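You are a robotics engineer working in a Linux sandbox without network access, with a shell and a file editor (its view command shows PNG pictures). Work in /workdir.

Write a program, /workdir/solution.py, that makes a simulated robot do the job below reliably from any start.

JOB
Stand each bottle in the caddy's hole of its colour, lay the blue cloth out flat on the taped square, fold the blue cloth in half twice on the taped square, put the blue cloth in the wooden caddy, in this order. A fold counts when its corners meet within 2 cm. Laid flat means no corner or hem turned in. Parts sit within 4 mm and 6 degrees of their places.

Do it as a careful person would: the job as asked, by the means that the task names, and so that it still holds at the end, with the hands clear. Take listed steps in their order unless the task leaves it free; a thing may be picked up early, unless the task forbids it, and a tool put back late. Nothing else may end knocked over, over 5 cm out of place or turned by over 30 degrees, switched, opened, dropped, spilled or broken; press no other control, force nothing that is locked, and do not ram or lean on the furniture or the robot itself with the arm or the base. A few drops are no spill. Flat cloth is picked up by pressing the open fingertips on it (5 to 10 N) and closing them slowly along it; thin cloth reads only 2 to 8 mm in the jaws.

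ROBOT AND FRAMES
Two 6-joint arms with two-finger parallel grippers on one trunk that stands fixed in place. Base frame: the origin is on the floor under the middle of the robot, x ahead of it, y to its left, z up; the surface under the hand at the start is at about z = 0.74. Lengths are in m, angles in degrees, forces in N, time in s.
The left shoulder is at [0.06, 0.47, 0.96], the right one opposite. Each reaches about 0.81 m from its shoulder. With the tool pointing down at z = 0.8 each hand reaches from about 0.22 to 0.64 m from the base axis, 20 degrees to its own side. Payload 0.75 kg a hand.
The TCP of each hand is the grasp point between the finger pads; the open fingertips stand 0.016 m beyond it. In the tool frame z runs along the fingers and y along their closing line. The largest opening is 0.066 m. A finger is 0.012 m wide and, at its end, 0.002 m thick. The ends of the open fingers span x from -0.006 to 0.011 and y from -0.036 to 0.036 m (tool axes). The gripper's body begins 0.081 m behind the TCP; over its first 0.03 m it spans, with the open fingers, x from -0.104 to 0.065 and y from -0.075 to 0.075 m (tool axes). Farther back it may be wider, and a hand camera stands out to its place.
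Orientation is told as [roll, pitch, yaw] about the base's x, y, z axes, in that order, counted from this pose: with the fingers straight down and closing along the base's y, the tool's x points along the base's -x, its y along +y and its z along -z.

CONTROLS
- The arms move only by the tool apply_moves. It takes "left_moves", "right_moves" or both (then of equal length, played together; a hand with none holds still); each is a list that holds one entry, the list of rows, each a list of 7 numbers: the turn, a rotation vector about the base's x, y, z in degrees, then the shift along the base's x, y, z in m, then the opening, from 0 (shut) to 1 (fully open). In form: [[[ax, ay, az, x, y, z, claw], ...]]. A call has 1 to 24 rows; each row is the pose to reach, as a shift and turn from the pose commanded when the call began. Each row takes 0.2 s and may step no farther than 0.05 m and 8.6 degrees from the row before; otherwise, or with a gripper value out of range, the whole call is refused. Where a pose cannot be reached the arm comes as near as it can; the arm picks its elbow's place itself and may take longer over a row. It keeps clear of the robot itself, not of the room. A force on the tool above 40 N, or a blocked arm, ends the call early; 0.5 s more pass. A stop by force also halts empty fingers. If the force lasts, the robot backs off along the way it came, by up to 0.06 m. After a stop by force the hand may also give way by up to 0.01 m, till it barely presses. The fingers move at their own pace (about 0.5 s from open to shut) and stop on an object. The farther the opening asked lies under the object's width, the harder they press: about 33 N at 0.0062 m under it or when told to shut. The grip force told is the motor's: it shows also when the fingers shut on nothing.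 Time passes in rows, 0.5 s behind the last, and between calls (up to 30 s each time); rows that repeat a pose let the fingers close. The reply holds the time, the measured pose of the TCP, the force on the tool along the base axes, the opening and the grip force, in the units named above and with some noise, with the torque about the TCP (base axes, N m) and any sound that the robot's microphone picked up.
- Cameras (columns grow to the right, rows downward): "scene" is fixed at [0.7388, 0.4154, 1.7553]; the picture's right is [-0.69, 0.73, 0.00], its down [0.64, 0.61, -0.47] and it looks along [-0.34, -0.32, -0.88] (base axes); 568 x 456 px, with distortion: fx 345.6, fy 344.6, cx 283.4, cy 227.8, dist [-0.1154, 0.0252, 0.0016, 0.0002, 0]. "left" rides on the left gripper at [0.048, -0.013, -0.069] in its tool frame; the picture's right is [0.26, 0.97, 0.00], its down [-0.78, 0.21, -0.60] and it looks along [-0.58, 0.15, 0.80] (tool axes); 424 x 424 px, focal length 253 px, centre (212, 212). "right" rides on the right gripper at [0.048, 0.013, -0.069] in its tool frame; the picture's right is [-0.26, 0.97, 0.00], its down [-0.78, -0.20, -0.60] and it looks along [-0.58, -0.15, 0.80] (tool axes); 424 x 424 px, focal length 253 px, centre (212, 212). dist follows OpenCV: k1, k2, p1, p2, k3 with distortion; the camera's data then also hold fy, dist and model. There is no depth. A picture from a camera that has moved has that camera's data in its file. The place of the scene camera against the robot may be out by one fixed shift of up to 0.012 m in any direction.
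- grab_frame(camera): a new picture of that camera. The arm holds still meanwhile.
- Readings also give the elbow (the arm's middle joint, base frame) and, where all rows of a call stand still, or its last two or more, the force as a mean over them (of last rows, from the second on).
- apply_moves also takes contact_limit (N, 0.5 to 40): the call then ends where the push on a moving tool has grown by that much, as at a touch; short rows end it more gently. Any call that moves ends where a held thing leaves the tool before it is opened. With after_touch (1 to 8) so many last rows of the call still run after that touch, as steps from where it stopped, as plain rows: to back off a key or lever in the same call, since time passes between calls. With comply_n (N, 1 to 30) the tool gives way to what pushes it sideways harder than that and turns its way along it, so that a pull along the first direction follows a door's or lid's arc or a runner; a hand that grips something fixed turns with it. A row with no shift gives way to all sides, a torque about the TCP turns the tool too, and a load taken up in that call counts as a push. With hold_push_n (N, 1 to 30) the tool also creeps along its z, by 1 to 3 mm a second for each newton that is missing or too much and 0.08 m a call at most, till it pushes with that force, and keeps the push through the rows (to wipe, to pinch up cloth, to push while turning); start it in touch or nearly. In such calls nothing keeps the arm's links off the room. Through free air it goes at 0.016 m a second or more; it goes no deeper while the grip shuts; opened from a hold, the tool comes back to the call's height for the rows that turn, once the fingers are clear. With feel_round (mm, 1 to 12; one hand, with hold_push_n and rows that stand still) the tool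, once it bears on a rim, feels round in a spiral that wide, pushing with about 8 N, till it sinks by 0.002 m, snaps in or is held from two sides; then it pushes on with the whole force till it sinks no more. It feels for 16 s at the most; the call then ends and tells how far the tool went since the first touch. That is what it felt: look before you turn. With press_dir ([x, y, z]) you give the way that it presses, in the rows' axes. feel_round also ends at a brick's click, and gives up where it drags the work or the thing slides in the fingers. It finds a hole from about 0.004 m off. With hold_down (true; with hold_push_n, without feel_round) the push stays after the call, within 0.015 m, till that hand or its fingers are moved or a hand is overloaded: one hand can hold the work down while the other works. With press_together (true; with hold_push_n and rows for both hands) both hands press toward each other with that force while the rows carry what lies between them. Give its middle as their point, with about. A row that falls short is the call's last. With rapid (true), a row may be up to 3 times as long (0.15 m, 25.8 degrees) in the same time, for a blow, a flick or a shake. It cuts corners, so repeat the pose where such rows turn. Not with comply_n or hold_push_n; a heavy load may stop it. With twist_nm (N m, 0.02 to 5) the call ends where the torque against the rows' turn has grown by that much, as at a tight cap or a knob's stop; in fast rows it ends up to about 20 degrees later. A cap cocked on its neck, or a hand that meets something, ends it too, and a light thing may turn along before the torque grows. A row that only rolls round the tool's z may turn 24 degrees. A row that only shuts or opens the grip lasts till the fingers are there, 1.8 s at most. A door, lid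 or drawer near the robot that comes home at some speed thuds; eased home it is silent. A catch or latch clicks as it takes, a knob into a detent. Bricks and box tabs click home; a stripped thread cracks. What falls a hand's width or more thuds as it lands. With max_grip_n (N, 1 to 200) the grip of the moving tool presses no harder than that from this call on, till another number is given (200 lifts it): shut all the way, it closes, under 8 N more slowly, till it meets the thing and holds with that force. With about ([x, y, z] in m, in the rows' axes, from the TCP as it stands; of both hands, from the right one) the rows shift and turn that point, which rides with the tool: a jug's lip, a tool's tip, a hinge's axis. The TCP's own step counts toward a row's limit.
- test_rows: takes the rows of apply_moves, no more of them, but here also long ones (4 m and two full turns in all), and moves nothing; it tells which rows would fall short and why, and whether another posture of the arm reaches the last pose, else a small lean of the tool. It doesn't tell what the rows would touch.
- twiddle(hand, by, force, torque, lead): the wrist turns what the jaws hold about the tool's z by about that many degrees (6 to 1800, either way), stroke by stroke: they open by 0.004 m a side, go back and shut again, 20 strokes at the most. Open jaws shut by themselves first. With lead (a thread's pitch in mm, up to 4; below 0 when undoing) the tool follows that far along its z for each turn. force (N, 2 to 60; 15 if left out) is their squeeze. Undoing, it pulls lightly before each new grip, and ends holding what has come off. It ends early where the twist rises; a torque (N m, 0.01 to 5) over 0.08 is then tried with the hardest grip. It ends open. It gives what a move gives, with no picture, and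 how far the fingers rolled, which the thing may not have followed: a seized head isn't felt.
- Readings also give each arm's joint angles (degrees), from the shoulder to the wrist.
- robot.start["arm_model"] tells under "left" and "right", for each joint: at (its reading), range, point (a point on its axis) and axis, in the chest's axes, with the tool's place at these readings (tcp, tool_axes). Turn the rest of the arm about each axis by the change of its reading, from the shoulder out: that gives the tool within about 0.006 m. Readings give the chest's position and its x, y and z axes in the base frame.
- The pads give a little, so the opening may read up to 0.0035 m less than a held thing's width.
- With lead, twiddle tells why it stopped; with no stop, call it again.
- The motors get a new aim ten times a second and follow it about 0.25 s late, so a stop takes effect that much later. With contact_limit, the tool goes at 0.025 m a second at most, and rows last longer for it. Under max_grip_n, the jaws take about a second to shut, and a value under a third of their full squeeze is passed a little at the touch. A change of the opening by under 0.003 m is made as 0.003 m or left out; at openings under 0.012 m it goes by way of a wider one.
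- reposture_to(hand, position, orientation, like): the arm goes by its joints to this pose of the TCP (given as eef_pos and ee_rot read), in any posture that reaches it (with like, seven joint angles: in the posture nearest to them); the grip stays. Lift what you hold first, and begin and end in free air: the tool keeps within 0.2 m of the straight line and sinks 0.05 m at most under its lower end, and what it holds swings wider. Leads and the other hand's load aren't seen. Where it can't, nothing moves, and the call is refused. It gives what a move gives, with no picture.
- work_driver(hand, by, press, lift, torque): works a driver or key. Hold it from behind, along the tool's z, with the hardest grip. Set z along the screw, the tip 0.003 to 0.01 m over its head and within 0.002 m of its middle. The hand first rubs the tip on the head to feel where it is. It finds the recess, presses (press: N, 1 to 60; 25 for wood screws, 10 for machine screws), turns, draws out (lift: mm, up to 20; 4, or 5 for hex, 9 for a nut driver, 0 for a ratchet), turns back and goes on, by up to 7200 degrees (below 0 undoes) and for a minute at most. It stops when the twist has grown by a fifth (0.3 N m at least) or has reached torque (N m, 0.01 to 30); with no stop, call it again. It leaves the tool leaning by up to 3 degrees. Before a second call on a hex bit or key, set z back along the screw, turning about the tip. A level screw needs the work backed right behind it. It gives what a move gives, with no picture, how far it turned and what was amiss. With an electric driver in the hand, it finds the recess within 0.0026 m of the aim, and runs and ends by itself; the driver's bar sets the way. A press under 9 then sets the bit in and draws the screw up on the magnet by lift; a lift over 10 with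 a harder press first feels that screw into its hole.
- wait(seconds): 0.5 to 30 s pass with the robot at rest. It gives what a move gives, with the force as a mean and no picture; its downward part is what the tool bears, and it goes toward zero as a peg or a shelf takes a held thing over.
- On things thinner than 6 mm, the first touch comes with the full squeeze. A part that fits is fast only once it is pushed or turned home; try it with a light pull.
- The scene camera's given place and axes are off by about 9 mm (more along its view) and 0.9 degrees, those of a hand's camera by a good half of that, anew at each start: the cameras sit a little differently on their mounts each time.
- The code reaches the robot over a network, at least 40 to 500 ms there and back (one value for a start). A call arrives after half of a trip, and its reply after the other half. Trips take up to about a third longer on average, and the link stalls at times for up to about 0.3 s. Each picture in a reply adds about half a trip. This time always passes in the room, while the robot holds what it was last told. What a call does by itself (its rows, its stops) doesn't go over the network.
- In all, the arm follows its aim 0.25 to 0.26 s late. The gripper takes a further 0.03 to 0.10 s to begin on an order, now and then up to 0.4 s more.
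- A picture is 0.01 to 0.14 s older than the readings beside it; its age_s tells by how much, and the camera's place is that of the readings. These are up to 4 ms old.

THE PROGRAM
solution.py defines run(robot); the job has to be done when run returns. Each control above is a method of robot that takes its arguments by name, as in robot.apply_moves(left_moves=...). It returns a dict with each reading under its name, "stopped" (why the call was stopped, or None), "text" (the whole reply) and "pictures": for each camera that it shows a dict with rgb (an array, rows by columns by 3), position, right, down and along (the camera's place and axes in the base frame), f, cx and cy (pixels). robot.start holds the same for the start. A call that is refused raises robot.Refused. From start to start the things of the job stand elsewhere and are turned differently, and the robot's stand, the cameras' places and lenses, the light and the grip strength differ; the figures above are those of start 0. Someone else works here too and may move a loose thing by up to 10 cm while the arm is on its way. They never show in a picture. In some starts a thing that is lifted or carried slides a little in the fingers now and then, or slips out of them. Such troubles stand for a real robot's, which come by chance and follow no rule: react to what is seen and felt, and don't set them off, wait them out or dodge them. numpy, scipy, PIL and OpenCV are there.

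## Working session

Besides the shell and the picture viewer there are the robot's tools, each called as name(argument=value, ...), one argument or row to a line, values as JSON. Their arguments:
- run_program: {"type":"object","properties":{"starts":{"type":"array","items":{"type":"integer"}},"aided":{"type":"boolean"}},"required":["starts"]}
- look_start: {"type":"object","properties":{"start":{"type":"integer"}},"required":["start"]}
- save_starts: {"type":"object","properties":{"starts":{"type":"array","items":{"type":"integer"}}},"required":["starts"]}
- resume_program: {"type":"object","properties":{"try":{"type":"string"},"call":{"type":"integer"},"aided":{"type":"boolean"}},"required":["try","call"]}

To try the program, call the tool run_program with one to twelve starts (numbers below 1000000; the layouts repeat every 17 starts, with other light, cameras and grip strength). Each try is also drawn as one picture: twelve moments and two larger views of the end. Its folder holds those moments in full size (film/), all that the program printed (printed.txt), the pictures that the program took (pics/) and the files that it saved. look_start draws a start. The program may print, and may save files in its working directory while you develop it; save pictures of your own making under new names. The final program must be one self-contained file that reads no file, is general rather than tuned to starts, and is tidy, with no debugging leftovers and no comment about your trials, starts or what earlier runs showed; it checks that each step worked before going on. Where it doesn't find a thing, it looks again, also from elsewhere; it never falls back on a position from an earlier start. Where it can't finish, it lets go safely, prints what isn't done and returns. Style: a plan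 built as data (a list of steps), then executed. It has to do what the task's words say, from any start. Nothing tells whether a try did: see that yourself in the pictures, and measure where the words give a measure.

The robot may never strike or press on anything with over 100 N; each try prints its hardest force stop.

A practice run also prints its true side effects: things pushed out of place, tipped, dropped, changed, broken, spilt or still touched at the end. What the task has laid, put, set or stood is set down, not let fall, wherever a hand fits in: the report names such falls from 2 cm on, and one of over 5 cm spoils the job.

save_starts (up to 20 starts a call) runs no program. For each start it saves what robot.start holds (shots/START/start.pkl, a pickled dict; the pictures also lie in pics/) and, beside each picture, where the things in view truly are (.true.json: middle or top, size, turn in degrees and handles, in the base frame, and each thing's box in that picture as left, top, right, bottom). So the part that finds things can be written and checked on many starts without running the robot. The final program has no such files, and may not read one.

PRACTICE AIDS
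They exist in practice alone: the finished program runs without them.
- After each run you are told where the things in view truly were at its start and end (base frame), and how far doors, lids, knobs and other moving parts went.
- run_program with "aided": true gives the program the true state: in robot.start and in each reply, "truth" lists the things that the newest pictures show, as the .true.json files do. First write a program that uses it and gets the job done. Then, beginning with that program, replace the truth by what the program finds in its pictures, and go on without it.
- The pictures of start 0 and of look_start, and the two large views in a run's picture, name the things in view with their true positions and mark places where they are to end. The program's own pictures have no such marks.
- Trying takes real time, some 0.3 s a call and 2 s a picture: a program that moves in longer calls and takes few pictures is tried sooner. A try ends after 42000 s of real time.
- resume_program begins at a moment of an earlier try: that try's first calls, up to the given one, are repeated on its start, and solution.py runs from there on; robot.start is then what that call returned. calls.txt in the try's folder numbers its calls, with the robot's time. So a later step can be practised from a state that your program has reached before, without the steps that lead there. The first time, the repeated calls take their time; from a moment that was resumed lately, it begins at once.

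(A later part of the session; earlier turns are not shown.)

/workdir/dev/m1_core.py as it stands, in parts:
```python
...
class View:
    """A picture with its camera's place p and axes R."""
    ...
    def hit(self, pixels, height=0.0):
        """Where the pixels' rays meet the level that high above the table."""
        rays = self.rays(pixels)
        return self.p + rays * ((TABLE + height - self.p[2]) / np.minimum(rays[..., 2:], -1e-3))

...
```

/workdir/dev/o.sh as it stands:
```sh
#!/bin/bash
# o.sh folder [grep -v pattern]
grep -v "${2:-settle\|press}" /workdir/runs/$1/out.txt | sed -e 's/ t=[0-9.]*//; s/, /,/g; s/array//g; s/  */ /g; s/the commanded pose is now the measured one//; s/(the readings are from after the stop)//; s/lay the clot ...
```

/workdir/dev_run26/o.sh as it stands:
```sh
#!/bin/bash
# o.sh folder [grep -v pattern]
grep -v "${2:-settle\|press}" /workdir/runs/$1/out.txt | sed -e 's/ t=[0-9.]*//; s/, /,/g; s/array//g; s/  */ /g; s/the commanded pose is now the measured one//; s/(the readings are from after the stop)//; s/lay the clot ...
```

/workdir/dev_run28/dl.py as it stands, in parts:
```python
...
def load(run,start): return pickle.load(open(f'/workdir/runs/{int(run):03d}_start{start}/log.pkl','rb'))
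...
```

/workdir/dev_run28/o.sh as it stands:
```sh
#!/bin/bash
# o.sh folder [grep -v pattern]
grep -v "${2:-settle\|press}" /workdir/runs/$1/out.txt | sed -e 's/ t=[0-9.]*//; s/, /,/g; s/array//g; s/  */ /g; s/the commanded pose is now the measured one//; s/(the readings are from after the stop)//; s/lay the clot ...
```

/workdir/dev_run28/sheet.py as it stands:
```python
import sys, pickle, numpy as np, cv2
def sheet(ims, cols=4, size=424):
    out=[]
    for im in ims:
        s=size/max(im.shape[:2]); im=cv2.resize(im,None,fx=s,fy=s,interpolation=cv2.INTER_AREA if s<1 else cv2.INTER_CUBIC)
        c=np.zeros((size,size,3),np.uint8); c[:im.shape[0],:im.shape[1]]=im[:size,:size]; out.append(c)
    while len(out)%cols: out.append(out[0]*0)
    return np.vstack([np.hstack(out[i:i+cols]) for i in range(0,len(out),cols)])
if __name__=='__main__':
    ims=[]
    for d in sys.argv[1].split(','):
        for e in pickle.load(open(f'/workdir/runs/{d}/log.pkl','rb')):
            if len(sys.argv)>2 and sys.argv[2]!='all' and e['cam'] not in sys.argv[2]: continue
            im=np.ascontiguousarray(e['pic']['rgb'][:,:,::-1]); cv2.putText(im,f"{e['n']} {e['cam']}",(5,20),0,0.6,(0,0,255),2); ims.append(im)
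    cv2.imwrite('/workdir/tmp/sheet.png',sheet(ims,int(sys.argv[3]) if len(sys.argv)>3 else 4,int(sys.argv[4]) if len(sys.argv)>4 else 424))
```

```bash
cd /workdir/dev && cat > t63.py <<'E'
import pickle,sys,numpy as np
np.set_printoptions(suppress=True,precision=1,linewidth=200)
run=sys.argv[1]; a,b=int(sys.argv[2]),int(sys.argv[3])
calls=pickle.load(open(f'/workdir/runs/{run}/calls.pkl','rb'))['calls']
log={e['n']:e for e in pickle.load(open(f'/workdir/runs/{run}/log.pkl','rb'))}
for n in range(a,b):
    name,k,r=calls[n-1]
    if name=='apply_moves':
        rows=np.array(k['right_moves'][0]); print(n,'move last row',rows[-1][3:6]*1000,rows[-1][:3],'q',np.array(r['right_joint angles']))
    else:
        e=log[n]; p,R=e['view']['tool']; ph,Rh,_=e['hands']['right']
        print(n,'   look: picture - reply',(p-ph)*1000, 'p',p*1000, 'z axis', np.degrees(R[:2,2]))
E
python3 t63.py 032_start11 93 112; python3 t63.py 032_start5 64 86; grep "hold" ../runs/032_start5/out.txt | sed -n 3,14p | cut -c1-200
```

```text
93 move last row [ 35.4 268.7   5.4] [ 0.5  2.2 61.2] q [ 30.2  22.    0.  103.1  -0.8  55.8 -62.7]
94    look: picture - reply [ 1.7 -1.9 -0.5] p [ -65.9 -268.   827.2] z axis [-0.4  1. ]
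95 move last row [ 2.5 -2.3  2.1] [-0.2  0.2 -0.3] q [ 30.   22.1   0.  102.3  -0.9  56.7 -62.6]
96    look: picture - reply [ 1.5 -2.1  0.2] p [ -64.4 -268.7  829.9] z axis [-0.6  0.7]
97 move last row [-0.5  0.4  0.2] [ 0.3 -0.3  0.1] q [ 30.1  21.8   0.  103.   -0.7  55.8 -62.7]
98    look: picture - reply [ 1.8 -2.1  0.3] p [ -65.3 -268.1  829.4] z axis [-0.2  1.1]
99 move last row [ 0.9 -0.1  0.9] [ 0.1  0.3 -0. ] q [ 30.   21.8   0.  102.5  -0.5  56.6 -62.9]
100    look: picture - reply [ 1.3 -2.   0.2] p [ -65.1 -267.8  831.2] z axis [-0.6  1.1]
101 move last row [-0.1  0.2 -1.1] [ 0.  0. -0.] q [ 29.9  21.8   0.  102.3  -0.4  56.5 -62.9]
102    look: picture - reply [ 1.2 -2.  -0.8] p [ -63.4 -267.3  831. ] z axis [-0.3  1.3]
103 move last row [-1.8 -0.5 -1.7] [-0.1 -0.   0.1] q [ 30.1  21.9   0.  102.9  -0.4  56.3 -62.9]
104    look: picture - reply [ 1.3 -2.2  0.1] p [ -67.1 -268.3  828.8] z axis [-0.8  1.1]
105 move last row [ 1.6 -0.   1.5] [ 0.1 -0.3 -0. ] q [ 29.9  21.7   0.  102.8  -0.6  55.9 -62.9]
106    look: picture - reply [ 1.6 -2.4  0.1] p [ -63.4 -268.1  830.8] z axis [0.  1.4]
107 move last row [-1.  -0.5 -0.7] [-0.2  0.3  0. ] q [ 30.1  22.    0.  102.7  -0.6  56.1 -62.8]
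108    look: picture - reply [ 1.6 -2.1  0.3] p [ -64.8 -267.7  829.4] z axis [-0.3  1.1]
109 move last row [-0.1 -0.2  0.6] [ 0.1 -0.3 -0. ] q [ 29.9  21.5   0.  103.2  -0.5  55.7 -63. ]
110    look: picture - reply [ 1.4 -2.3 -0. ] p [ -65.5 -269.   830.2] z axis [-0.1  1.4]
111 move last row [ 0.5  0.4 -0. ] [-0.2  0.2  0. ] q [ 30.   21.9   0.  102.4  -0.8  56.6 -62.7]
64 move last row [ 55.9 205.2 -19. ] [-2.6  3.1 53. ] q [ 35.7  15.6   0.  115.2  -3.2  48.7 -59. ]
65    look: picture - reply [-2.5 -0.8 -0.3] p [ -70.5 -271.1  821.2] z axis [-0.8 -0.2]
66 move last row [ 0.3 -2.3 -0.2] [ 0.6 -0.7 -0.4] q [ 35.4  14.8   0.  116.   -2.9  47.5 -59. ]
67    look: picture - reply [-2.3 -0.9 -0.7] p [ -69.7 -271.9  823.2] z axis [0.  0.6]
68 move last row [-0.8  0.7 -2.3] [-0.7  0.1  0.3] q [ 36.   15.6   0.  115.9  -4.   47.3 -58.1]
69    look: picture - reply [-2.4 -0.6 -0.5] p [ -71.  -271.3  819.1] z axis [ 0.  -0.3]
70 move last row [-0.  -0.3  1.8] [ 0.2  0.1 -0.1] q [ 35.9  15.1   0.  116.2  -3.7  47.4 -58.2]
71    look: picture - reply [-2.2 -0.9 -0.9] p [ -71.4 -271.8  820.7] z axis [ 0.  -0.1]
72 move last row [ 0.5  0.2 -0.1] [-0.1  0.1  0.1] q [ 35.8  15.4   0.  115.6  -3.4  47.9 -58.7]
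73    look: picture - reply [-2.5 -0.8 -0.8] p [ -70.2 -271.   821.4] z axis [-0.3  0.1]
74 move last row [-1.  -0.7 -0.9] [-0.2 -0.1  0. ] q [ 35.9  15.4   0.  115.8  -3.9  47.5 -57.9]
75    look: picture - reply [-2.2 -0.9 -0.2] p [ -70.4 -271.7  820.6] z axis [ 0.1 -0.2]
76 move last row [-0.8  0.1  0.8] [0.1 0.1 0.2] q [ 36.   15.2   0.  115.9  -3.6  47.6 -58.4]
77    look: picture - reply [-2.3 -0.7 -0.8] p [ -71.5 -270.8  821.4] z axis [ 0. -0.]
78 move last row [ 0.2 -0.5 -0.6] [-0.1 -0.  -0.2] q [ 35.6  15.1   0.  116.   -3.7  47.8 -58.9]
79    look: picture - reply [-2.4 -0.7 -0.4] p [ -71.2 -273.5  821.9] z axis [-0.2 -0.1]
80 move last row [-0.6  1.7  2.6] [ 0.5 -0.5 -0.2] q [ 36.1  14.7   0.  116.2  -3.9  47.2 -57.7]
81    look: picture - reply [-2.  -0.6 -0.2] p [ -71.4 -270.4  823.8] z axis [0.5 0.2]
82 move last row [ 0.6 -1.2  0.1] [0.3 0.1 0.3] q [ 35.8  14.7   0.  116.2  -3.3  47.3 -58.7]
83    look: picture - reply [-2.2 -0.4 -0.2] p [ -71.2 -270.5  824.2] z axis [0.3 0.5]
84 move last row [ -0.1  -0.4 -13.3] [ 0. -0.  0.] q [ 35.6  16.3   0.  116.9  -3.3  44.9 -58.8]
85    look: picture - reply [-2.4 -0.4 -0.3] p [ -70.6 -272.   811.6] z axis [0.4 0.6]
[61 t=144.1]   hold [ 0.4 -0.7  0.2] [0.4 0.9] [0.52, 0.46, 0.53, 0.36] foot [-152.1 -513.7   25.9] true ([0.9, 1.3], 0.026, 1)
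[63 t=147.8]   hold [ 0.1 -0.   0.3] [-0.8 -0. ] [0.62, 0.62, 0.61, 0.44] foot [-132.5 -465.2   46.9] true ([0.5, 0.8], 0.047, 1)
[65 t=153.5]   hold [-0.3  0.6 -0. ] [0.7 0.6] [0.58, 0.58, 0.58, 0.38] foot [ -70.7 -268.3   36.8] true ([-1.7, -1.3], 0.036, 1)
[67 t=156.7]   hold [-0.  -0.2  0. ] [-0.1 -0.7] [0.61, 0.61, 0.6, 0.42] foot [ -69.2 -268.5   38.9] true ([-0.2, -0.5], 0.038, 1)
[69 t=159.7]   hold [ 0.1  0.1 -0.2] [-0.2  0.3] [0.57, 0.57, 0.57, 0.37] foot [ -70.5 -268.5   34.5] true ([-0.5, -1.5], 0.034, 0)
[71 t=163.1]   hold [-0.   0.   0.1] [-0.2 -0. ] [0.57, 0.57, 0.57, 0.36] foot [ -70.9 -268.9   36.2] true ([-0.9, -0.9], 0.035, 1)
[73 t=166.0]   hold [ 0.  -0.1  0.3] [ 0.1 -0.2] [0.61, 0.61, 0.61, 0.43] foot [ -69.9 -268.    37.2] true ([-0.9, -1.0], 0.036, 1)
[75 t=168.9]   hold [ 0.  -0.1 -0.4] [-0.2  0.2] [0.6, 0.6, 0.6, 0.39] foot [ -69.8 -269.    35.9] true ([-0.8, -1.0], 0.035, 1)
[77 t=172.1]   hold [-0.1 -0.1  0.1] [-0.1 -0.1] [0.6, 0.6, 0.6, 0.4] foot [ -71.1 -268.    36.9] true ([-1.1, -1.0], 0.036, 1)
[79 t=175.4]   hold [-0.3 -0.2 -3.2] [0.4 0.4] [0.55, 0.55, 0.56, 0.43] foot [ -71.2 -271.1   34.2] true ([-2.2, -1.1], 0.034, 1)
[81 t=178.9]   hold [ 0.  -0.3  0.6] [-0.3  0.3] [0.57, 0.57, 0.57, 0.59] foot [ -70.8 -268.    36.6] true ([-0.8, -1.0], 0.035, 1)
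[83 t=182.0]   hold [ 0.1  0.1 -0.1] [-0.1 -0.3] [0.59, 0.59, 0.6, 0.6] foot [ -70.7 -267.7   36.9] true ([-1.7, -0.7], 0.036, 1)
```

```bash
cd /workdir/dev && cat > t64.py <<'E'
import pickle,sys,glob,numpy as np
np.set_printoptions(suppress=True,precision=1,linewidth=200)
for f in sorted(glob.glob(f'/workdir/runs/{sys.argv[1]}_start*/log.pkl')):
    log=pickle.load(open(f,'rb')); D=[]
    for e in log:
        if e['cam']=='right' and 'tool' in e['view']:
            D.append([e['n'],*((e['view']['tool'][0]-e['hands']['right'][0])*1000)])
    D=np.array(D); print(f.split('/')[-2], 'first',D[0,1:],D[2,1:],'median',np.median(D[:,1:],0),'max',np.abs(D[:,1:]).max(0))
E
python3 t64.py 028; python3 t64.py 032; cat e14.py; diff <(sed -n '/^class Arm/,/^def between/p' ../dev_run28/m1_core.py) <(sed -n '/^class Arm/,/^def between/p' m1_core.py)
```

```text
028_start36 first [-0.2  0.5  0. ] [-1.2  1.8  0.3] median [-0.6  1.2  0.2] max [1.2 2.  1.9]
028_start37 first [ 0.1  0.4 -0. ] [ 1.3 -2.   0.1] median [ 0.2 -0.8 -0. ] max [1.3 2.2 0.7]
028_start38 first [ 0.2  0.1 -0. ] [0.7 1.8 0.3] median [0.7 1.2 0.1] max [1.8 2.2 1.1]
028_start39 first [ 0.1  0.2 -0. ] [ 1.7 -0.5  0. ] median [ 0.9 -0.5 -0.1] max [1.8 1.5 2.5]
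028_start40 first [0.1 0.1 0. ] [ 2.4 -0.2 -0.3] median [ 1.3 -0.1 -0.4] max [2.9 1.6 2. ]
028_start41 first [ 0.2  0.1 -0. ] [-0.2  1.7  0.3] median [-0.3  1.   0.2] max [1.8 2.1 1.6]
028_start42 first [0.1 0.1 0. ] [0.5 2.5 0. ] median [0.1 1.2 0. ] max [1.8 2.6 2.7]
028_start43 first [ 0.1  0.2 -0. ] [2.1 0.4 0.3] median [ 1.7 -0.1 -0.1] max [2.7 1.1 3.2]
028_start44 first [0.  0.1 0. ] [ 1.8 -1.1 -0.1] median [ 1.2 -0.6 -0. ] max [3.  1.6 1. ]
028_start45 first [0.1 0.2 0. ] [1.7 1.2 0.2] median [ 1.2  0.7 -0.1] max [1.8 1.4 3.5]
028_start46 first [0.1 0.2 0.1] [ 1.5  3.  -0.3] median [0.3 1.5 0.1] max [1.8 3.  2. ]
028_start47 first [-0.  -0.  -0.1] [-0.3 -1.7  0.1] median [-0.3 -1.7 -0.1] max [1.1 2.9 3.2]
032_start0 first [ 0.1  0.1 -0. ] [ 1.5 -0.9  0.1] median [ 1.3 -0.9 -0.3] max [1.8 1.3 1.9]
032_start1 first [0.1 0.1 0. ] [2.3 1.3 0.1] median [ 1.5  1.  -0. ] max [2.3 2.4 1.1]
032_start10 first [-0.2  0.9 -0.2] [-2.1 -1.1  0.1] median [-2.  -0.7 -0.2] max [2.7 1.1 1.3]
032_start11 first [0.1 0.2 0. ] [ 1.7 -2.1  0.6] median [ 1.3 -1.9  0.1] max [1.8 2.7 2.1]
032_start2 first [0.1 0.1 0. ] [ 0.3 -2.   0.3] median [-0.3 -0.3 -0.1] max [2.  2.4 2. ]
032_start3 first [ 0.2  0.1 -0.1] [ 1.4 -1.1  0.3] median [ 0.3 -0.8 -0. ] max [1.4 1.8 0.6]
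032_start4 first [0.1 0.3 0.1] [ 1.  -2.7  0.2] median [ 0.1 -1.7  0. ] max [1.1 2.8 1. ]
032_start5 first [-0.4 -0.2  0. ] [-2.2 -0.3 -0. ] median [-2.1 -0.4 -0.2] max [2.7 1.7 1. ]
032_start6 first [0.1 0.2 0. ] [ 2.3  1.1 -0.2] median [0.3 0.  0.1] max [2.3 1.2 0.5]
032_start7 first [ 0.3 -0.   0. ] [0.6 2.1 0.1] median [-0.1  1.6 -0. ] max [0.9 2.2 0.7]
032_start8 first [0. 0. 0.] [ 0.4 -3.1 -0.1] median [-0.4 -1.4 -0.2] max [1.4 3.1 2.9]
032_start9 first [-0.1  0.6  0.2] [0.3 1.7 0.3] median [0.2 1.1 0. ] max [1.3 2.  0.8]
@harness
def run(robot):
    rig, mishaps = Rig(robot), (Trouble, robot.Refused)
    plan = make_plan(rig)
    b = plan[1].act.__self__
    execute(plan[:1], mishaps)
    V = int(os.environ.get("V", START))
    rng = np.random.default_rng(V)
    for k in range(3):
        try:
            b.all_stand()
            colour = COLOURS[V % 4]
            b.close_in(colour); b.grasp(colour)
            where = [b.loose[colour], b.caddy.tray + [-0.02, 0.0], np.array([-0.05, -0.54]), np.array([-0.14, -0.12]), b.caddy.hole(colour) + [0.008, 0.004], np.array([0.05, -0.18])][V % 6]
            floor = float(b.caddy.surface(where[None])[0])
            yaw = b.best_yaw(where, floor, colour, 0)
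            p, R = b.carrying(where, floor + 0.012, yaw)[:2]
            way = [heading(where - b.caddy.middle) + 70, rng.uniform(-60, 60), rng.uniform(-60, 0), rng.uniform(0, 90), 0, rng.uniform(90, 180)][V % 6]
            T = tilted(np.eye(3), way, 0 if V % 6 == 4 else 32)
            rig.move(leg(0.03, right=to(at(b.arm.aim[0], 0.19))), leg(0.03, right=to(at(p, 0.19), R)), leg(0.02, right=to(at(where, floor + 0.012) + T @ (p - at(where, floor + 0.012)), T @ R)))
            b.hold = None
            rig.move(leg(right=to(claw=1.0)), leg(rows=4, right=to()), leg(0.03, right=to(at(p, 0.2))))
            break
        except mishaps as e:
            say("SETUP", e); b.set_free()
    execute([plan[1]._replace(tries=9)], mishaps)
    rig.rest()
```

```bash
cd /workdir/dev && cat > t65.py <<'E'
import pickle,sys,glob,numpy as np
from scipy.spatial.transform import Rotation as Ro
np.set_printoptions(suppress=True,precision=2,linewidth=200)
for f in sorted(glob.glob(f'/workdir/runs/{sys.argv[1]}_start*/log.pkl'))[:int(sys.argv[2])]:
  log=pickle.load(open(f,'rb'))
  for h in ('left','right'):
    E=[e for e in log if e['cam']==h and 'tool' in e['view']][1:]
    d=np.array([(e['view']['tool'][0]-e['hands'][h][0])*1000 for e in E]); R=np.array([e['hands'][h][1] for e in E])
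    w=np.degrees([Ro.from_matrix(e['view']['tool'][1]@e['hands'][h][1].T).as_rotvec() for e in E])
    A=np.concatenate([R,np.tile(np.eye(3),(len(R),1,1))],2).reshape(-1,6)
    out=[]
    for y in (d,w):
        x=np.linalg.lstsq(np.r_[A,0.1*np.eye(6)],np.r_[y.ravel(),np.zeros(6)],rcond=None)[0]; res=(y.ravel()-A@x).reshape(-1,3)
        out+=['tool',x[:3],'base',x[3:],'rms before',np.sqrt((y**2).mean(0)),'after',res.std(0),'\n      ']
    print(f.split('/')[-2],h,len(E),*out[:-1])
E
python3 t65.py 028 4; cat ../start0/pics/000_right.json | head -50
```

```text
028_start36 left 71 tool [ 0.64 -0.41 -0.3 ] base [ 0.65  0.6  -0.31] rms before [0.41 1.14 0.4 ] after [0.25 0.21 0.35] 
       tool [0.04 0.08 0.01] base [ 0.1  -0.05 -0.02] rms before [0.16 0.06 0.05] after [0.04 0.05 0.04]
028_start36 right 108 tool [-1.33 -0.42 -1.53] base [-1.24  0.46 -1.44] rms before [0.66 1.26 0.46] after [0.25 0.19 0.31] 
       tool [ 0.12  0.07 -0.07] base [ 0.1  -0.04 -0.07] rms before [0.06 0.15 0.05] after [0.04 0.06 0.05]
028_start37 left 3 tool [-0.8   0.48  0.39] base [-0.79  0.05  0.39] rms before [0.28 0.66 0.09] after [0.06 0.08 0.09] 
       tool [-0.03  0.04  0.02] base [-0.04 -0.02  0.01] rms before [0.01 0.05 0.03] after [0.01 0.   0.03]
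028_start37 right 149 tool [1.09 0.57 0.71] base [ 1.14 -0.67  0.72] rms before [0.35 1.04 0.2 ] after [0.19 0.18 0.19] 
       tool [-0.02 -0.05 -0.07] base [ 0.02 -0.01 -0.04] rms before [0.07 0.05 0.04] after [0.03 0.03 0.03]
028_start38 left 67 tool [ 0.59  0.12 -0.11] base [ 0.64 -0.17 -0.03] rms before [0.7  0.42 0.29] after [0.17 0.18 0.25] 
       tool [ 0.01 -0.12 -0.16] base [ 0.04  0.07 -0.1 ] rms before [0.08 0.12 0.06] after [0.03 0.04 0.04]
028_start38 right 101 tool [-0.67 -1.3  -1.54] base [-0.59  1.28 -1.45] rms before [0.76 1.33 0.37] after [0.2  0.21 0.32] 
       tool [ 0.08 -0.1  -0.1 ] base [ 0.05  0.07 -0.08] rms before [0.13 0.06 0.05] after [0.03 0.05 0.04]
028_start39 left 41 tool [-0.36  0.61 -0.52] base [-0.26 -0.8  -0.47] rms before [0.47 0.92 0.34] after [0.2  0.14 0.34] 
       tool [-0.04 -0.05 -0.01] base [-0.05  0.01 -0.05] rms before [0.1  0.04 0.06] after [0.03 0.03 0.05]
028_start39 right 104 tool [ 1.13 -0.35 -0.94] base [ 1.07  0.56 -0.96] rms before [1.03 0.65 0.41] after [0.21 0.26 0.39] 
       tool [-0.07 -0.02 -0.03] base [-0.04  0.03  0.01] rms before [0.06 0.09 0.06] after [0.06 0.05 0.04]
{"position": [0.2568, -0.1703, 1.1513], "right": [0.2574, 0.9663, -0.0061], "down": [0.7782, -0.2035, 0.5941], "along": [0.5729, -0.1577, -0.8043], "f": 253.2, "cx": 212.0, "cy": 212.0, "age_s": 0.098}
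```

```bash
cd /workdir/dev && cat > t66.py <<'E'
import pickle,sys,glob,numpy as np,collections
from scipy.spatial.transform import Rotation as Ro
np.set_printoptions(suppress=True,precision=2,linewidth=200)
S=collections.defaultdict(list)
for f in sorted(glob.glob(f'/workdir/runs/{sys.argv[1]}_start*/log.pkl')):
  log=pickle.load(open(f,'rb'))
  for h in ('left','right'):
    E=[e for e in log if e['cam']==h and 'tool' in e['view']][1:]
    if len(E)<10: continue
    d=np.array([(e['view']['tool'][0]-e['hands'][h][0])*1000 for e in E]); R=np.array([e['hands'][h][1] for e in E])
    w=np.degrees([Ro.from_matrix(e['view']['tool'][1]@e['hands'][h][1].T).as_rotvec() for e in E])
    A=np.concatenate([R,np.tile(np.eye(3),(len(R),1,1))],2).reshape(-1,6); r=[]
    for y in (d,w):
        x=np.linalg.lstsq(np.r_[A,0.1*np.eye(6)],np.r_[y.ravel(),np.zeros(6)],rcond=None)[0]; r.append(np.linalg.norm((y.ravel()-A@x).reshape(-1,3),axis=1))
    for e,a,b in zip(E,*r): S[e['tag'] or ('low' if e['hands'][h][0][2]<0.87 else 'high')].append((a,b))
for k,v in S.items():
    v=np.array(v); print(k,len(v),'mm',np.percentile(v[:,0],[50,90,99,100]),'deg',np.percentile(v[:,1],[50,90,99,100]))
E
python3 t66.py 028;python3 t66.py 032
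```

```text
high 463 mm [0.29 0.53 1.1  1.61] deg [0.06 0.09 0.26 0.36]
surveyl 171 mm [0.26 0.46 0.66 0.81] deg [0.05 0.08 0.1  0.23]
up 204 mm [0.35 0.84 1.8  3.37] deg [0.06 0.11 0.35 0.47]
off 200 mm [0.49 1.1  2.27 3.84] deg [0.07 0.15 0.32 0.49]
trail 31 mm [0.27 0.42 0.67 0.76] deg [0.05 0.08 0.17 0.19]
hover 221 mm [0.31 0.56 1.21 1.42] deg [0.06 0.09 0.19 0.24]
laid 80 mm [0.45 1.06 3.23 3.45] deg [0.07 0.22 0.36 0.41]
missed 64 mm [0.28 0.44 0.63 0.64] deg [0.05 0.07 0.09 0.09]
low 289 mm [0.31 0.63 1.18 1.29] deg [0.05 0.09 0.18 0.24]
surveyr 171 mm [0.27 0.47 0.78 0.87] deg [0.05 0.09 0.12 0.35]
hangr 8 mm [0.55 0.78 1.08 1.12] deg [0.08 0.1  0.1  0.1 ]
end 8 mm [0.29 0.45 0.48 0.48] deg [0.04 0.06 0.07 0.07]
high 599 mm [0.29 0.54 1.03 2.71] deg [0.06 0.1  0.26 0.31]
low 445 mm [0.31 0.61 1.06 1.29] deg [0.05 0.08 0.17 0.26]
```

```bash
cd /workdir/dev && cat > t67.py <<'E'
import pickle,sys,glob,re,numpy as np,collections
np.set_printoptions(suppress=True,precision=2,linewidth=200)
for run in sys.argv[1:]:
  S=collections.defaultdict(list); T=[]
  for f in sorted(glob.glob(f'/workdir/runs/{run}_start*/log.pkl')):
    log={e['n']:e for e in pickle.load(open(f,'rb'))}; k=0;last=-9
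    for l in open(f.replace('log.pkl','out.txt')):
        m=re.match(r'\[(\d+) .*ring [\d.]+ miss \[(.*)\]',l)
        if m:
            n=int(m[1]); k=k+1 if n==last+2 else 0; last=n; e=log[n]
            miss=np.array(m[2].split(),float)-(e['view']['tool'][0]-e['hands']['right'][0])*1000
            S[min(k,4)].append(np.hypot(*miss[:2]))
        m=re.match(r'\[(\d+) .*settle (.*)',l)
        if m: 
            T.append((int(m[1]),max(np.hypot(*v[:2]) for v in eval(m[2]).values())))
  print(run)
  for k,v in sorted(S.items()): print('  attempt',k,len(v),np.percentile(v,[25,50,75,90]),'share<1.0',np.mean(np.array(v)<1.0).round(2))
  T2=[b[1] for a,b in zip(T,T[1:]) if b[0]==a[0]+1]; print('  settle after anew',len(T2),np.percentile(T2,[25,50,75,90]))
E
python3 t67.py 026 028 032
```

```text
026
  attempt 0 53 [1.21 2.16 3.05 3.88] share<1.0 0.17
  attempt 1 49 [0.84 1.09 1.95 2.41] share<1.0 0.35
  attempt 2 40 [0.75 1.21 1.6  1.68] share<1.0 0.4
  attempt 3 27 [0.86 1.16 1.63 1.88] share<1.0 0.41
  attempt 4 37 [0.57 1.13 1.65 2.05] share<1.0 0.49
  settle after anew 167 [1.47 2.14 3.07 4.05]
028
  attempt 0 56 [1.32 2.15 2.86 4.02] share<1.0 0.14
  attempt 1 43 [0.6  1.17 1.56 1.97] share<1.0 0.44
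  attempt 2 33 [0.9  1.17 1.62 1.94] share<1.0 0.33
  attempt 3 20 [1.01 1.42 2.06 2.49] share<1.0 0.25
  attempt 4 18 [0.44 0.73 1.35 1.8 ] share<1.0 0.61
  settle after anew 215 [1.26 2.04 3.09 4.03]
032
  attempt 0 43 [1.32 2.08 3.22 3.95] share<1.0 0.19
  attempt 1 39 [0.82 1.27 1.59 2.01] share<1.0 0.44
  attempt 2 35 [0.76 1.18 1.65 2.36] share<1.0 0.4
  attempt 3 31 [0.88 1.33 1.77 2.12] share<1.0 0.29
  attempt 4 129 [0.69 1.09 1.75 2.25] share<1.0 0.45
  settle after anew 32 [0.71 1.16 2.15 3.33]
```

View /workdir/start0/pics/000_scene.png

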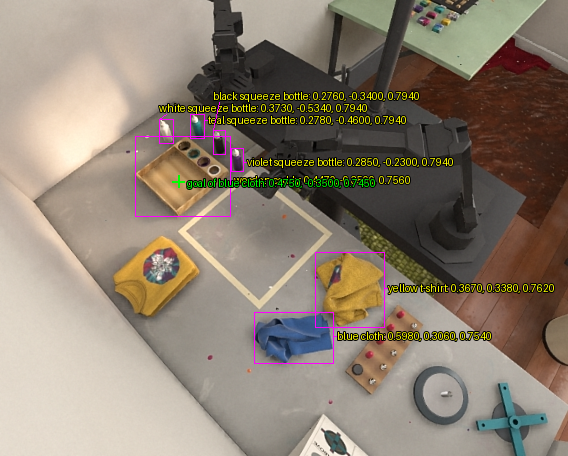

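```bash
cd /workdir/dev && cat t62.py; ./o.sh 032_start2 | cut -c1-190 | sed -n 1,200p | grep -v "hold \|settle\|rated\|in hole" | head -60
```

```text
from dl import *
import time
caddy=Caddy(np.array([-0.0675,-0.35]),0.0,["black","teal","violet","white"])
for run,s,sel,col in ((26,35,lambda L:[e for e in L if 128<e['n']<140],'black'),(28,37,lambda L:L[-6:],'violet')):
    es=sel(load(run,s)); vs=[view_of(e) for e in es]; t=time.time()
    others=np.array([caddy.hole(c) for c in COLOURS if c!=col])
    print(find_fallen(vs,col,caddy,others), round(time.time()-t,1), np.array(es[0]['truth'][col+' squeeze bottle']['centre'])-es[0]['origin']-[0,0,TABLE])
    for c in ('white','teal'): find_fallen(vs,c,caddy,np.r_[caddy.holes,[[-0.078,-0.546]]])
[13] DONE find the taped square
[17] BOTTLES caddy [-0.0667 -0.3489] 0.0 btvw true [-0.0675 -0.35 0.756 ] stood {} loose {'teal': ([0.7,1.3],0.0,0),'white': ([0.4,1.1],0.0,0),'violet': ([0.7,0.7],0.0,0),'black': ([0.5,0.5]
[19] close teal 57 [0.5 0.6] 0.63 true ([1.2,1.9],0.0,0)
[29] BOTTLES caddy [-0.0664 -0.3489] 0.0 btvw true [-0.0675 -0.35 0.756 ] stood {} loose {'white': ([0.4,1.1],0.0,0),'violet': ([0.8,0.4],0.0,0),'black': ([0.1,0.7],0.0,0)}
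[31] BOTTLES caddy [-0.0664 -0.3491] 0.0 btvw true [-0.0675 -0.35 0.756 ] stood {} loose {'violet': ([0.4,0.4],0.0,0),'white': ([0.1,0.7],0.0,0),'black': ([0.1,0.7],0.0,0)}
[33] BOTTLES caddy [-0.0667 -0.3488] 0.0 btvw true [-0.0675 -0.35 0.756 ] stood {} loose {'violet': ([0.4,0.4],0.0,0),'white': ([0.1,0.7],0.0,0),'black': ([0.1,0.7],0.0,0)}
[35] BOTTLES caddy [-0.0667 -0.3488] 0.0 btvw true [-0.0675 -0.35 0.756 ] stood {} loose {'violet': ([0.4,0.4],0.0,0),'white': ([0.1,0.7],0.0,0),'black': ([0.9,1.5],0.0,0)}
[37] BOTTLES caddy [-0.0667 -0.3488] 0.0 btvw true [-0.0675 -0.35 0.756 ] stood {} loose {'violet': ([0.4,0.4],0.0,0),'white': ([0.1,0.7],0.0,0),'black': ([0.9,1.5],0.0,0)}
[37] fallen teal [(np.float64(0.65),0.76,[-0.011,-0.583,0.015],[0.74,-0.67,0.06]),(np.float64(0.62),0.77,[-0.012,-0.582,0.016],[0.75,-0.67,0.03]),(np.float64(0.62),0.77,[-0.012,-0.582,0.016]
[41] FALLEN teal 0.76 [-0.051 -0.545 0.01 ] [ 0.75 -0.66 0.06] ([1.1,2.8],-0.037,90)
[41] righting 56 -0.001 -42.0
[47] STOPPED stopped in row 8 (right hand): the arm was blocked (hand on something outside); 
[47] MISHAP stand each bottle in its hole stopped in row 8 (right hand): the arm was blocked (hand on something outside); 
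[60] BOTTLES caddy [-0.0664 -0.3488] 0.0 btvw true [-0.0675 -0.35 0.756 ] stood {} loose {'white': ([0.4,0.7],0.0,0),'violet': ([0.7,0.7],0.0,0),'teal': ([0.8,2.4],0.0,0)}
[62] BOTTLES caddy [-0.0664 -0.3491] 0.0 btvw true [-0.0675 -0.35 0.756 ] stood {} loose {'violet': ([0.8,0.8],0.0,0),'teal': ([0.7,0.5],0.0,0),'white': ([0.1,1.1],0.0,0)}
[64] BOTTLES caddy [-0.067 -0.3491] -0.3 btvw true [-0.0675 -0.35 0.756 ] stood {} loose {'violet': ([0.8,0.8],0.0,0),'teal': ([0.7,0.5],0.0,0),'white': ([0.1,1.1],0.0,0)}
[66] BOTTLES caddy [-0.0667 -0.3488] -0.3 btvw true [-0.0675 -0.35 0.756 ] stood {} loose {'violet': ([0.8,0.8],0.0,0),'teal': ([0.7,0.5],0.0,0),'white': ([0.1,1.1],0.0,0)}
[68] BOTTLES caddy [-0.0667 -0.3488] -0.3 btvw true [-0.0675 -0.35 0.756 ] stood {} loose {'violet': ([0.8,0.8],0.0,0),'white': ([0.1,1.1],0.0,0),'teal': ([0.8,0.4],0.0,0)}
[68] fallen black [(np.float64(0.65),0.79,[0.037,-0.659,0.017],[0.9,0.42,0.05]),(np.float64(0.64),0.78,[0.037,-0.659,0.017],[0.9,0.42,0.05]),(np.float64(0.53),0.79,[0.037,-0.66,0.015],[0.92,
[69] STOPPED stopped in row 19 (right hand): the force on the tool passed its limit at 41 N ; 
[69] MISHAP stand each bottle in its hole stopped in row 19 (right hand): the force on the tool passed its limit at 41 N ; 
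[75] BOTTLES caddy [-0.0667 -0.3489] 0.0 btvw true [-0.0675 -0.35 0.756 ] stood {} loose {'violet': ([0.7,1.1],0.0,0),'white': ([0.0,1.1],0.0,0),'teal': ([0.8,3.1],0.0,0)}
[77] BOTTLES caddy [-0.0667 -0.3494] 0.0 btvw true [-0.0675 -0.35 0.756 ] stood {} loose {'violet': ([0.4,0.8],0.0,0),'teal': ([0.4,0.5],0.0,0),'white': ([0.1,0.7],0.0,0)}
[79] BOTTLES caddy [-0.0668 -0.3489] 0.0 btvw true [-0.0675 -0.35 0.756 ] stood {} loose {'violet': ([0.4,0.8],0.0,0),'teal': ([0.4,0.5],0.0,0),'white': ([0.1,0.7],0.0,0)}
[81] BOTTLES caddy [-0.0668 -0.3489] -0.3 btvw true [-0.0675 -0.35 0.756 ] stood {} loose {'violet': ([0.4,0.8],0.0,0),'teal': ([0.4,0.5],0.0,0),'white': ([0.1,0.7],0.0,0)}
[83] BOTTLES caddy [-0.0668 -0.3489] -0.3 btvw true [-0.0675 -0.35 0.756 ] stood {} loose {'violet': ([0.4,0.8],0.0,0),'white': ([0.1,0.7],0.0,0),'teal': ([0.0,0.0],0.0,0)}
[83] fallen black [(np.float64(0.66),0.8,[0.037,-0.659,0.017],[0.91,0.41,0.04]),(np.float64(0.66),0.8,[0.037,-0.659,0.017],[0.91,0.41,0.04]),(np.float64(0.66),0.8,[0.037,-0.659,0.017],[0.91,
[84] STOPPED stopped in row 19 (right hand): the force on the tool passed its limit at 40 N ; 
[84] MISHAP stand each bottle in its hole stopped in row 19 (right hand): the force on the tool passed its limit at 40 N ; 
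[90] BOTTLES caddy [-0.0667 -0.3489] 0.0 btvw true [-0.0675 -0.35 0.756 ] stood {} loose {'violet': ([0.7,0.7],0.0,0),'white': ([0.1,1.1],0.0,0),'teal': ([0.7,2.3],0.0,0)}
[92] BOTTLES caddy [-0.0667 -0.3491] 0.0 btvw true [-0.0675 -0.35 0.756 ] stood {} loose {'violet': ([0.4,0.4],0.0,0),'teal': ([0.8,0.9],0.0,0),'white': ([0.1,0.7],0.0,0)}
[94] BOTTLES caddy [-0.067 -0.3491] -0.3 btvw true [-0.0675 -0.35 0.756 ] stood {} loose {'violet': ([0.4,0.4],0.0,0),'teal': ([0.8,0.9],0.0,0),'white': ([0.1,0.7],0.0,0)}
[96] BOTTLES caddy [-0.0667 -0.3488] 0.0 btvw true [-0.0675 -0.35 0.756 ] stood {} loose {'violet': ([0.4,0.4],0.0,0),'teal': ([0.8,0.9],0.0,0),'white': ([0.1,0.7],0.0,0)}
[98] BOTTLES caddy [-0.0667 -0.3488] 0.0 btvw true [-0.0675 -0.35 0.756 ] stood {} loose {'violet': ([0.4,0.4],0.0,0),'white': ([0.1,0.7],0.0,0),'teal': ([-0.4,-0.3],0.0,0)}
[98] fallen black [(np.float64(0.54),0.78,[0.037,-0.66,0.016],[0.93,0.38,-0.05]),(np.float64(0.54),0.78,[0.037,-0.659,0.016],[0.93,0.38,-0.05]),(np.float64(0.54),0.79,[0.037,-0.66,0.016],[0.
[99] STOPPED stopped in row 19 (right hand): the force on the tool passed its limit at 40 N ; 
[99] MISHAP stand each bottle in its hole stopped in row 19 (right hand): the force on the tool passed its limit at 40 N ; 
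[105] BOTTLES caddy [-0.0667 -0.3489] 0.0 btvw true [-0.0675 -0.35 0.756 ] stood {} loose {'white': ([0.4,0.7],0.0,0),'violet': ([0.7,0.7],0.0,0),'teal': ([0.4,2.4],0.0,0)}
[107] BOTTLES caddy [-0.0667 -0.3491] 0.0 btvw true [-0.0675 -0.35 0.756 ] stood {} loose {'violet': ([0.4,0.4],0.0,0),'teal': ([0.8,0.5],0.0,0),'white': ([0.1,0.7],0.0,0)}
[109] BOTTLES caddy [-0.0667 -0.3491] 0.0 btvw true [-0.0675 -0.35 0.756 ] stood {} loose {'violet': ([0.4,0.4],0.0,0),'teal': ([0.8,0.5],0.0,0),'white': ([0.1,0.7],0.0,0)}
[111] BOTTLES caddy [-0.0667 -0.3487] -0.3 btvw true [-0.0675 -0.35 0.756 ] stood {} loose {'violet': ([0.4,0.4],0.0,0),'teal': ([0.8,0.5],0.0,0),'white': ([0.1,0.7],0.0,0)}
[113] BOTTLES caddy [-0.0667 -0.3487] -0.3 btvw true [-0.0675 -0.35 0.756 ] stood {} loose {'violet': ([0.4,0.4],0.0,0),'white': ([0.1,0.7],0.0,0),'teal': ([0.4,-0.6],0.0,0)}
[113] fallen black [(np.float64(0.65),0.79,[0.037,-0.659,0.017],[0.91,0.42,0.05]),(np.float64(0.65),0.79,[0.037,-0.659,0.017],[0.91,0.42,0.05]),(np.float64(0.65),0.79,[0.037,-0.659,0.017],[0
[114] STOPPED stopped in row 19 (right hand): the force on the tool passed its limit at 40 N ; 
[114] MISHAP stand each bottle in its hole stopped in row 19 (right hand): the force on the tool passed its limit at 40 N ; 
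[120] BOTTLES caddy [-0.0667 -0.3492] 0.0 btvw true [-0.0675 -0.35 0.756 ] stood {} loose {'white': ([0.4,1.1],0.0,0),'violet': ([0.8,0.8],0.0,0),'teal': ([1.1,3.5],0.0,0)}
[122] BOTTLES caddy [-0.0667 -0.3491] 0.0 btvw true [-0.0675 -0.35 0.756 ] stood {} loose {'violet': ([0.4,0.4],0.0,0),'teal': ([0.4,0.5],0.0,0),'white': ([0.1,0.7],0.0,0)}
[124] BOTTLES caddy [-0.0667 -0.3491] 0.0 btvw true [-0.0675 -0.35 0.756 ] stood {} loose {'violet': ([0.4,0.4],0.0,0),'teal': ([0.4,0.5],0.0,0),'white': ([0.1,0.7],0.0,0)}
[126] BOTTLES caddy [-0.0667 -0.3488] 0.0 btvw true [-0.0675 -0.35 0.756 ] stood {} loose {'violet': ([0.4,0.4],0.0,0),'teal': ([0.4,0.5],0.0,0),'white': ([0.1,0.7],0.0,0)}
[128] BOTTLES caddy [-0.0667 -0.3488] 0.0 btvw true [-0.0675 -0.35 0.756 ] stood {} loose {'violet': ([0.4,0.4],0.0,0),'white': ([0.1,0.7],0.0,0),'teal': ([0.4,0.4],0.0,0)}
[128] fallen black [(np.float64(0.65),0.79,[0.037,-0.659,0.016],[0.9,0.42,0.05]),(np.float64(0.65),0.79,[0.038,-0.659,0.016],[0.9,0.42,0.05]),(np.float64(0.6),0.78,[0.037,-0.659,0.017],[0.92
[129] STOPPED stopped in row 19 (right hand): the force on the tool passed its limit at 40 N ; 
[129] MISHAP stand each bottle in its hole stopped in row 19 (right hand): the force on the tool passed its limit at 40 N ; 
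[135] BOTTLES caddy [-0.0667 -0.3491] 0.0 btvw true [-0.0675 -0.35 0.756 ] stood {} loose {'white': ([0.5,1.1],0.0,0),'violet': ([0.7,0.7],0.0,0),'teal': ([0.4,2.7],0.0,0)}
[137] BOTTLES caddy [-0.0667 -0.3491] 0.0 btvw true [-0.0675 -0.35 0.756 ] stood {} loose {'violet': ([0.4,0.4],0.0,0),'teal': ([0.8,0.9],0.0,0),'white': ([0.1,0.7],0.0,0)}
[139] BOTTLES caddy [-0.0667 -0.3491] 0.0 btvw true [-0.0675 -0.35 0.756 ] stood {} loose {'violet': ([0.4,0.4],0.0,0),'teal': ([0.8,0.9],0.0,0),'white': ([0.1,0.7],0.0,0)}
[141] BOTTLES caddy [-0.067 -0.3491] -0.3 btvw true [-0.0675 -0.35 0.756 ] stood {} loose {'violet': ([0.4,0.4],0.0,0),'teal': ([0.8,0.9],0.0,0),'white': ([0.1,0.7],0.0,0)}
[143] BOTTLES caddy [-0.067 -0.3491] -0.3 btvw true [-0.0675 -0.35 0.756 ] stood {} loose {'violet': ([0.4,0.4],0.0,0),'white': ([0.1,0.7],0.0,0),'teal': ([0.4,0.1],0.0,0)}
[143] fallen black [(np.float64(0.65),0.79,[0.037,-0.659,0.016],[0.91,0.42,0.05]),(np.float64(0.65),0.79,[0.038,-0.659,0.016],[0.9,0.42,0.06]),(np.float64(0.65),0.79,[0.037,-0.659,0.016],[0.
[144] STOPPED stopped in row 19 (right hand): the force on the tool passed its limit at 40 N ; 
```

```bash
cd /workdir/dev && cat dl.py | head -30; python3 - <<'E'
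from dl import *
import json
j=json.load(open('/workdir/start0/pics/000_scene.json')); j['rgb']=cv2.imread('/workdir/start0/pics/000_scene.png')[...,::-1]
v=View(j); print(v.hit(np.array([[35,203],[100,157],[150,121],[120,305],[240,440]]))-[0.432,0,0])
calls=pickle.load(open('/workdir/runs/032_start2/calls.pkl','rb'))['calls']
for n in (47,69,84): r=calls[n-1][2]; print(r['right_eef_pos'],r['right_ee_rot'],r['right_force'],r['right_elbow'],r['right_joint angles'])
E
```

```text
"""offline helpers: load logged views, make sheets"""
import pickle,sys,glob,os
os.chdir('/workdir/dev')
for _p in sorted(glob.glob('m[0-9]_*.py')): exec(compile(open(_p).read(),_p,'exec'))
from sheet import sheet
def say(*a):
    if VERBOSE: print(*a)
VERBOSE=bool(os.environ.get('V'))
np.set_printoptions(suppress=True,linewidth=200,precision=4)
def load(run,start): return pickle.load(open(f'/workdir/runs/{int(run):03d}_start{start}/log.pkl','rb'))
def starts(run): return sorted(int(d.split('start')[-1]) for d in glob.glob(f'/workdir/runs/{int(run):03d}_start*'))
def view_of(e):
    v=View.__new__(View); v.__dict__.update(e['view']); v.rgb=cv2.imdecode(e['jpg'],1)
    v.log=np.log(cv2.GaussianBlur(v.rgb.astype(np.float32),(0,0),0.7)+4)
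    v.clear=np.unpackbits(e['clear'])[:v.rgb.shape[0]*v.rgb.shape[1]].reshape(v.rgb.shape[:2]).astype(np.float32); return v
def corners(e):
    c=e['truth'].get('blue cloth'); return None if c is None else np.array(c['own_corners'])-e['origin']
def plan_image(v,half=0.26,cell=0.0013,centre=(0,0),h=0.003):
    g=np.arange(half,-half,-cell); P=at(np.stack(np.meshgrid(g+centre[0],g+centre[1],indexing='ij'),-1),h)
    return v.sample(v.rgb,P), (lambda p:(int((half+centre[1]-p[1])/cell),int((half+centre[0]-p[0])/cell)))
def draw(e,mode='raw',label='',marks=True):
    v=view_of(e); c=corners(e)
    if mode=='plan':
        im,px=plan_image(v); pts=[] if c is None else [px(v.hit(v.project(p),0.003)) for p in c]
    else:
        im=v.rgb; pts=[] if c is None else [tuple(int(x) for x in np.clip(v.project(p),-999,999)) for p in c]
    im=np.ascontiguousarray(im[...,::-1])
    if marks:
        for i,p in enumerate(pts): cv2.circle(im,p,3,[(0,0,255),(0,255,0),(0,255,255),(255,0,255)][i],1)
    if mode=='raw' and e['cam']!='scene': im=np.ascontiguousarray(im[::-1,::-1]) if False else im
[[ 0.4688 -0.686   0.74  ]
 [ 0.1796 -0.6826  0.74  ]
 [-0.0683 -0.6899  0.74  ]
 [ 0.4541 -0.1296  0.74  ]
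 [ 0.4477  0.3954  0.74  ]]
[0.406, -0.5785, 0.7973] [-4.9, 39.4, -43.8] [-3.2, 1.4, -0.4] [0.2909, -0.565, 1.137] [-22.3, 43.5, 0.0, 84.8, 8.8, 90.6, 16.8]
[0.4693, -0.5989, 0.9671] [-0.6, 1.0, -50.7] [5.0, -0.4, 2.0] [0.1939, -0.512, 1.232] [-17.5, 16.1, 0.0, 86.4, 0.0, 78.7, 33.2]
[0.4661, -0.6029, 0.965] [-1.8, 0.4, -49.3] [6.6, -2.2, 1.7] [0.1929, -0.512, 1.2322] [-17.5, 15.9, 0.0, 87.1, -1.3, 78.3, 32.0]
```

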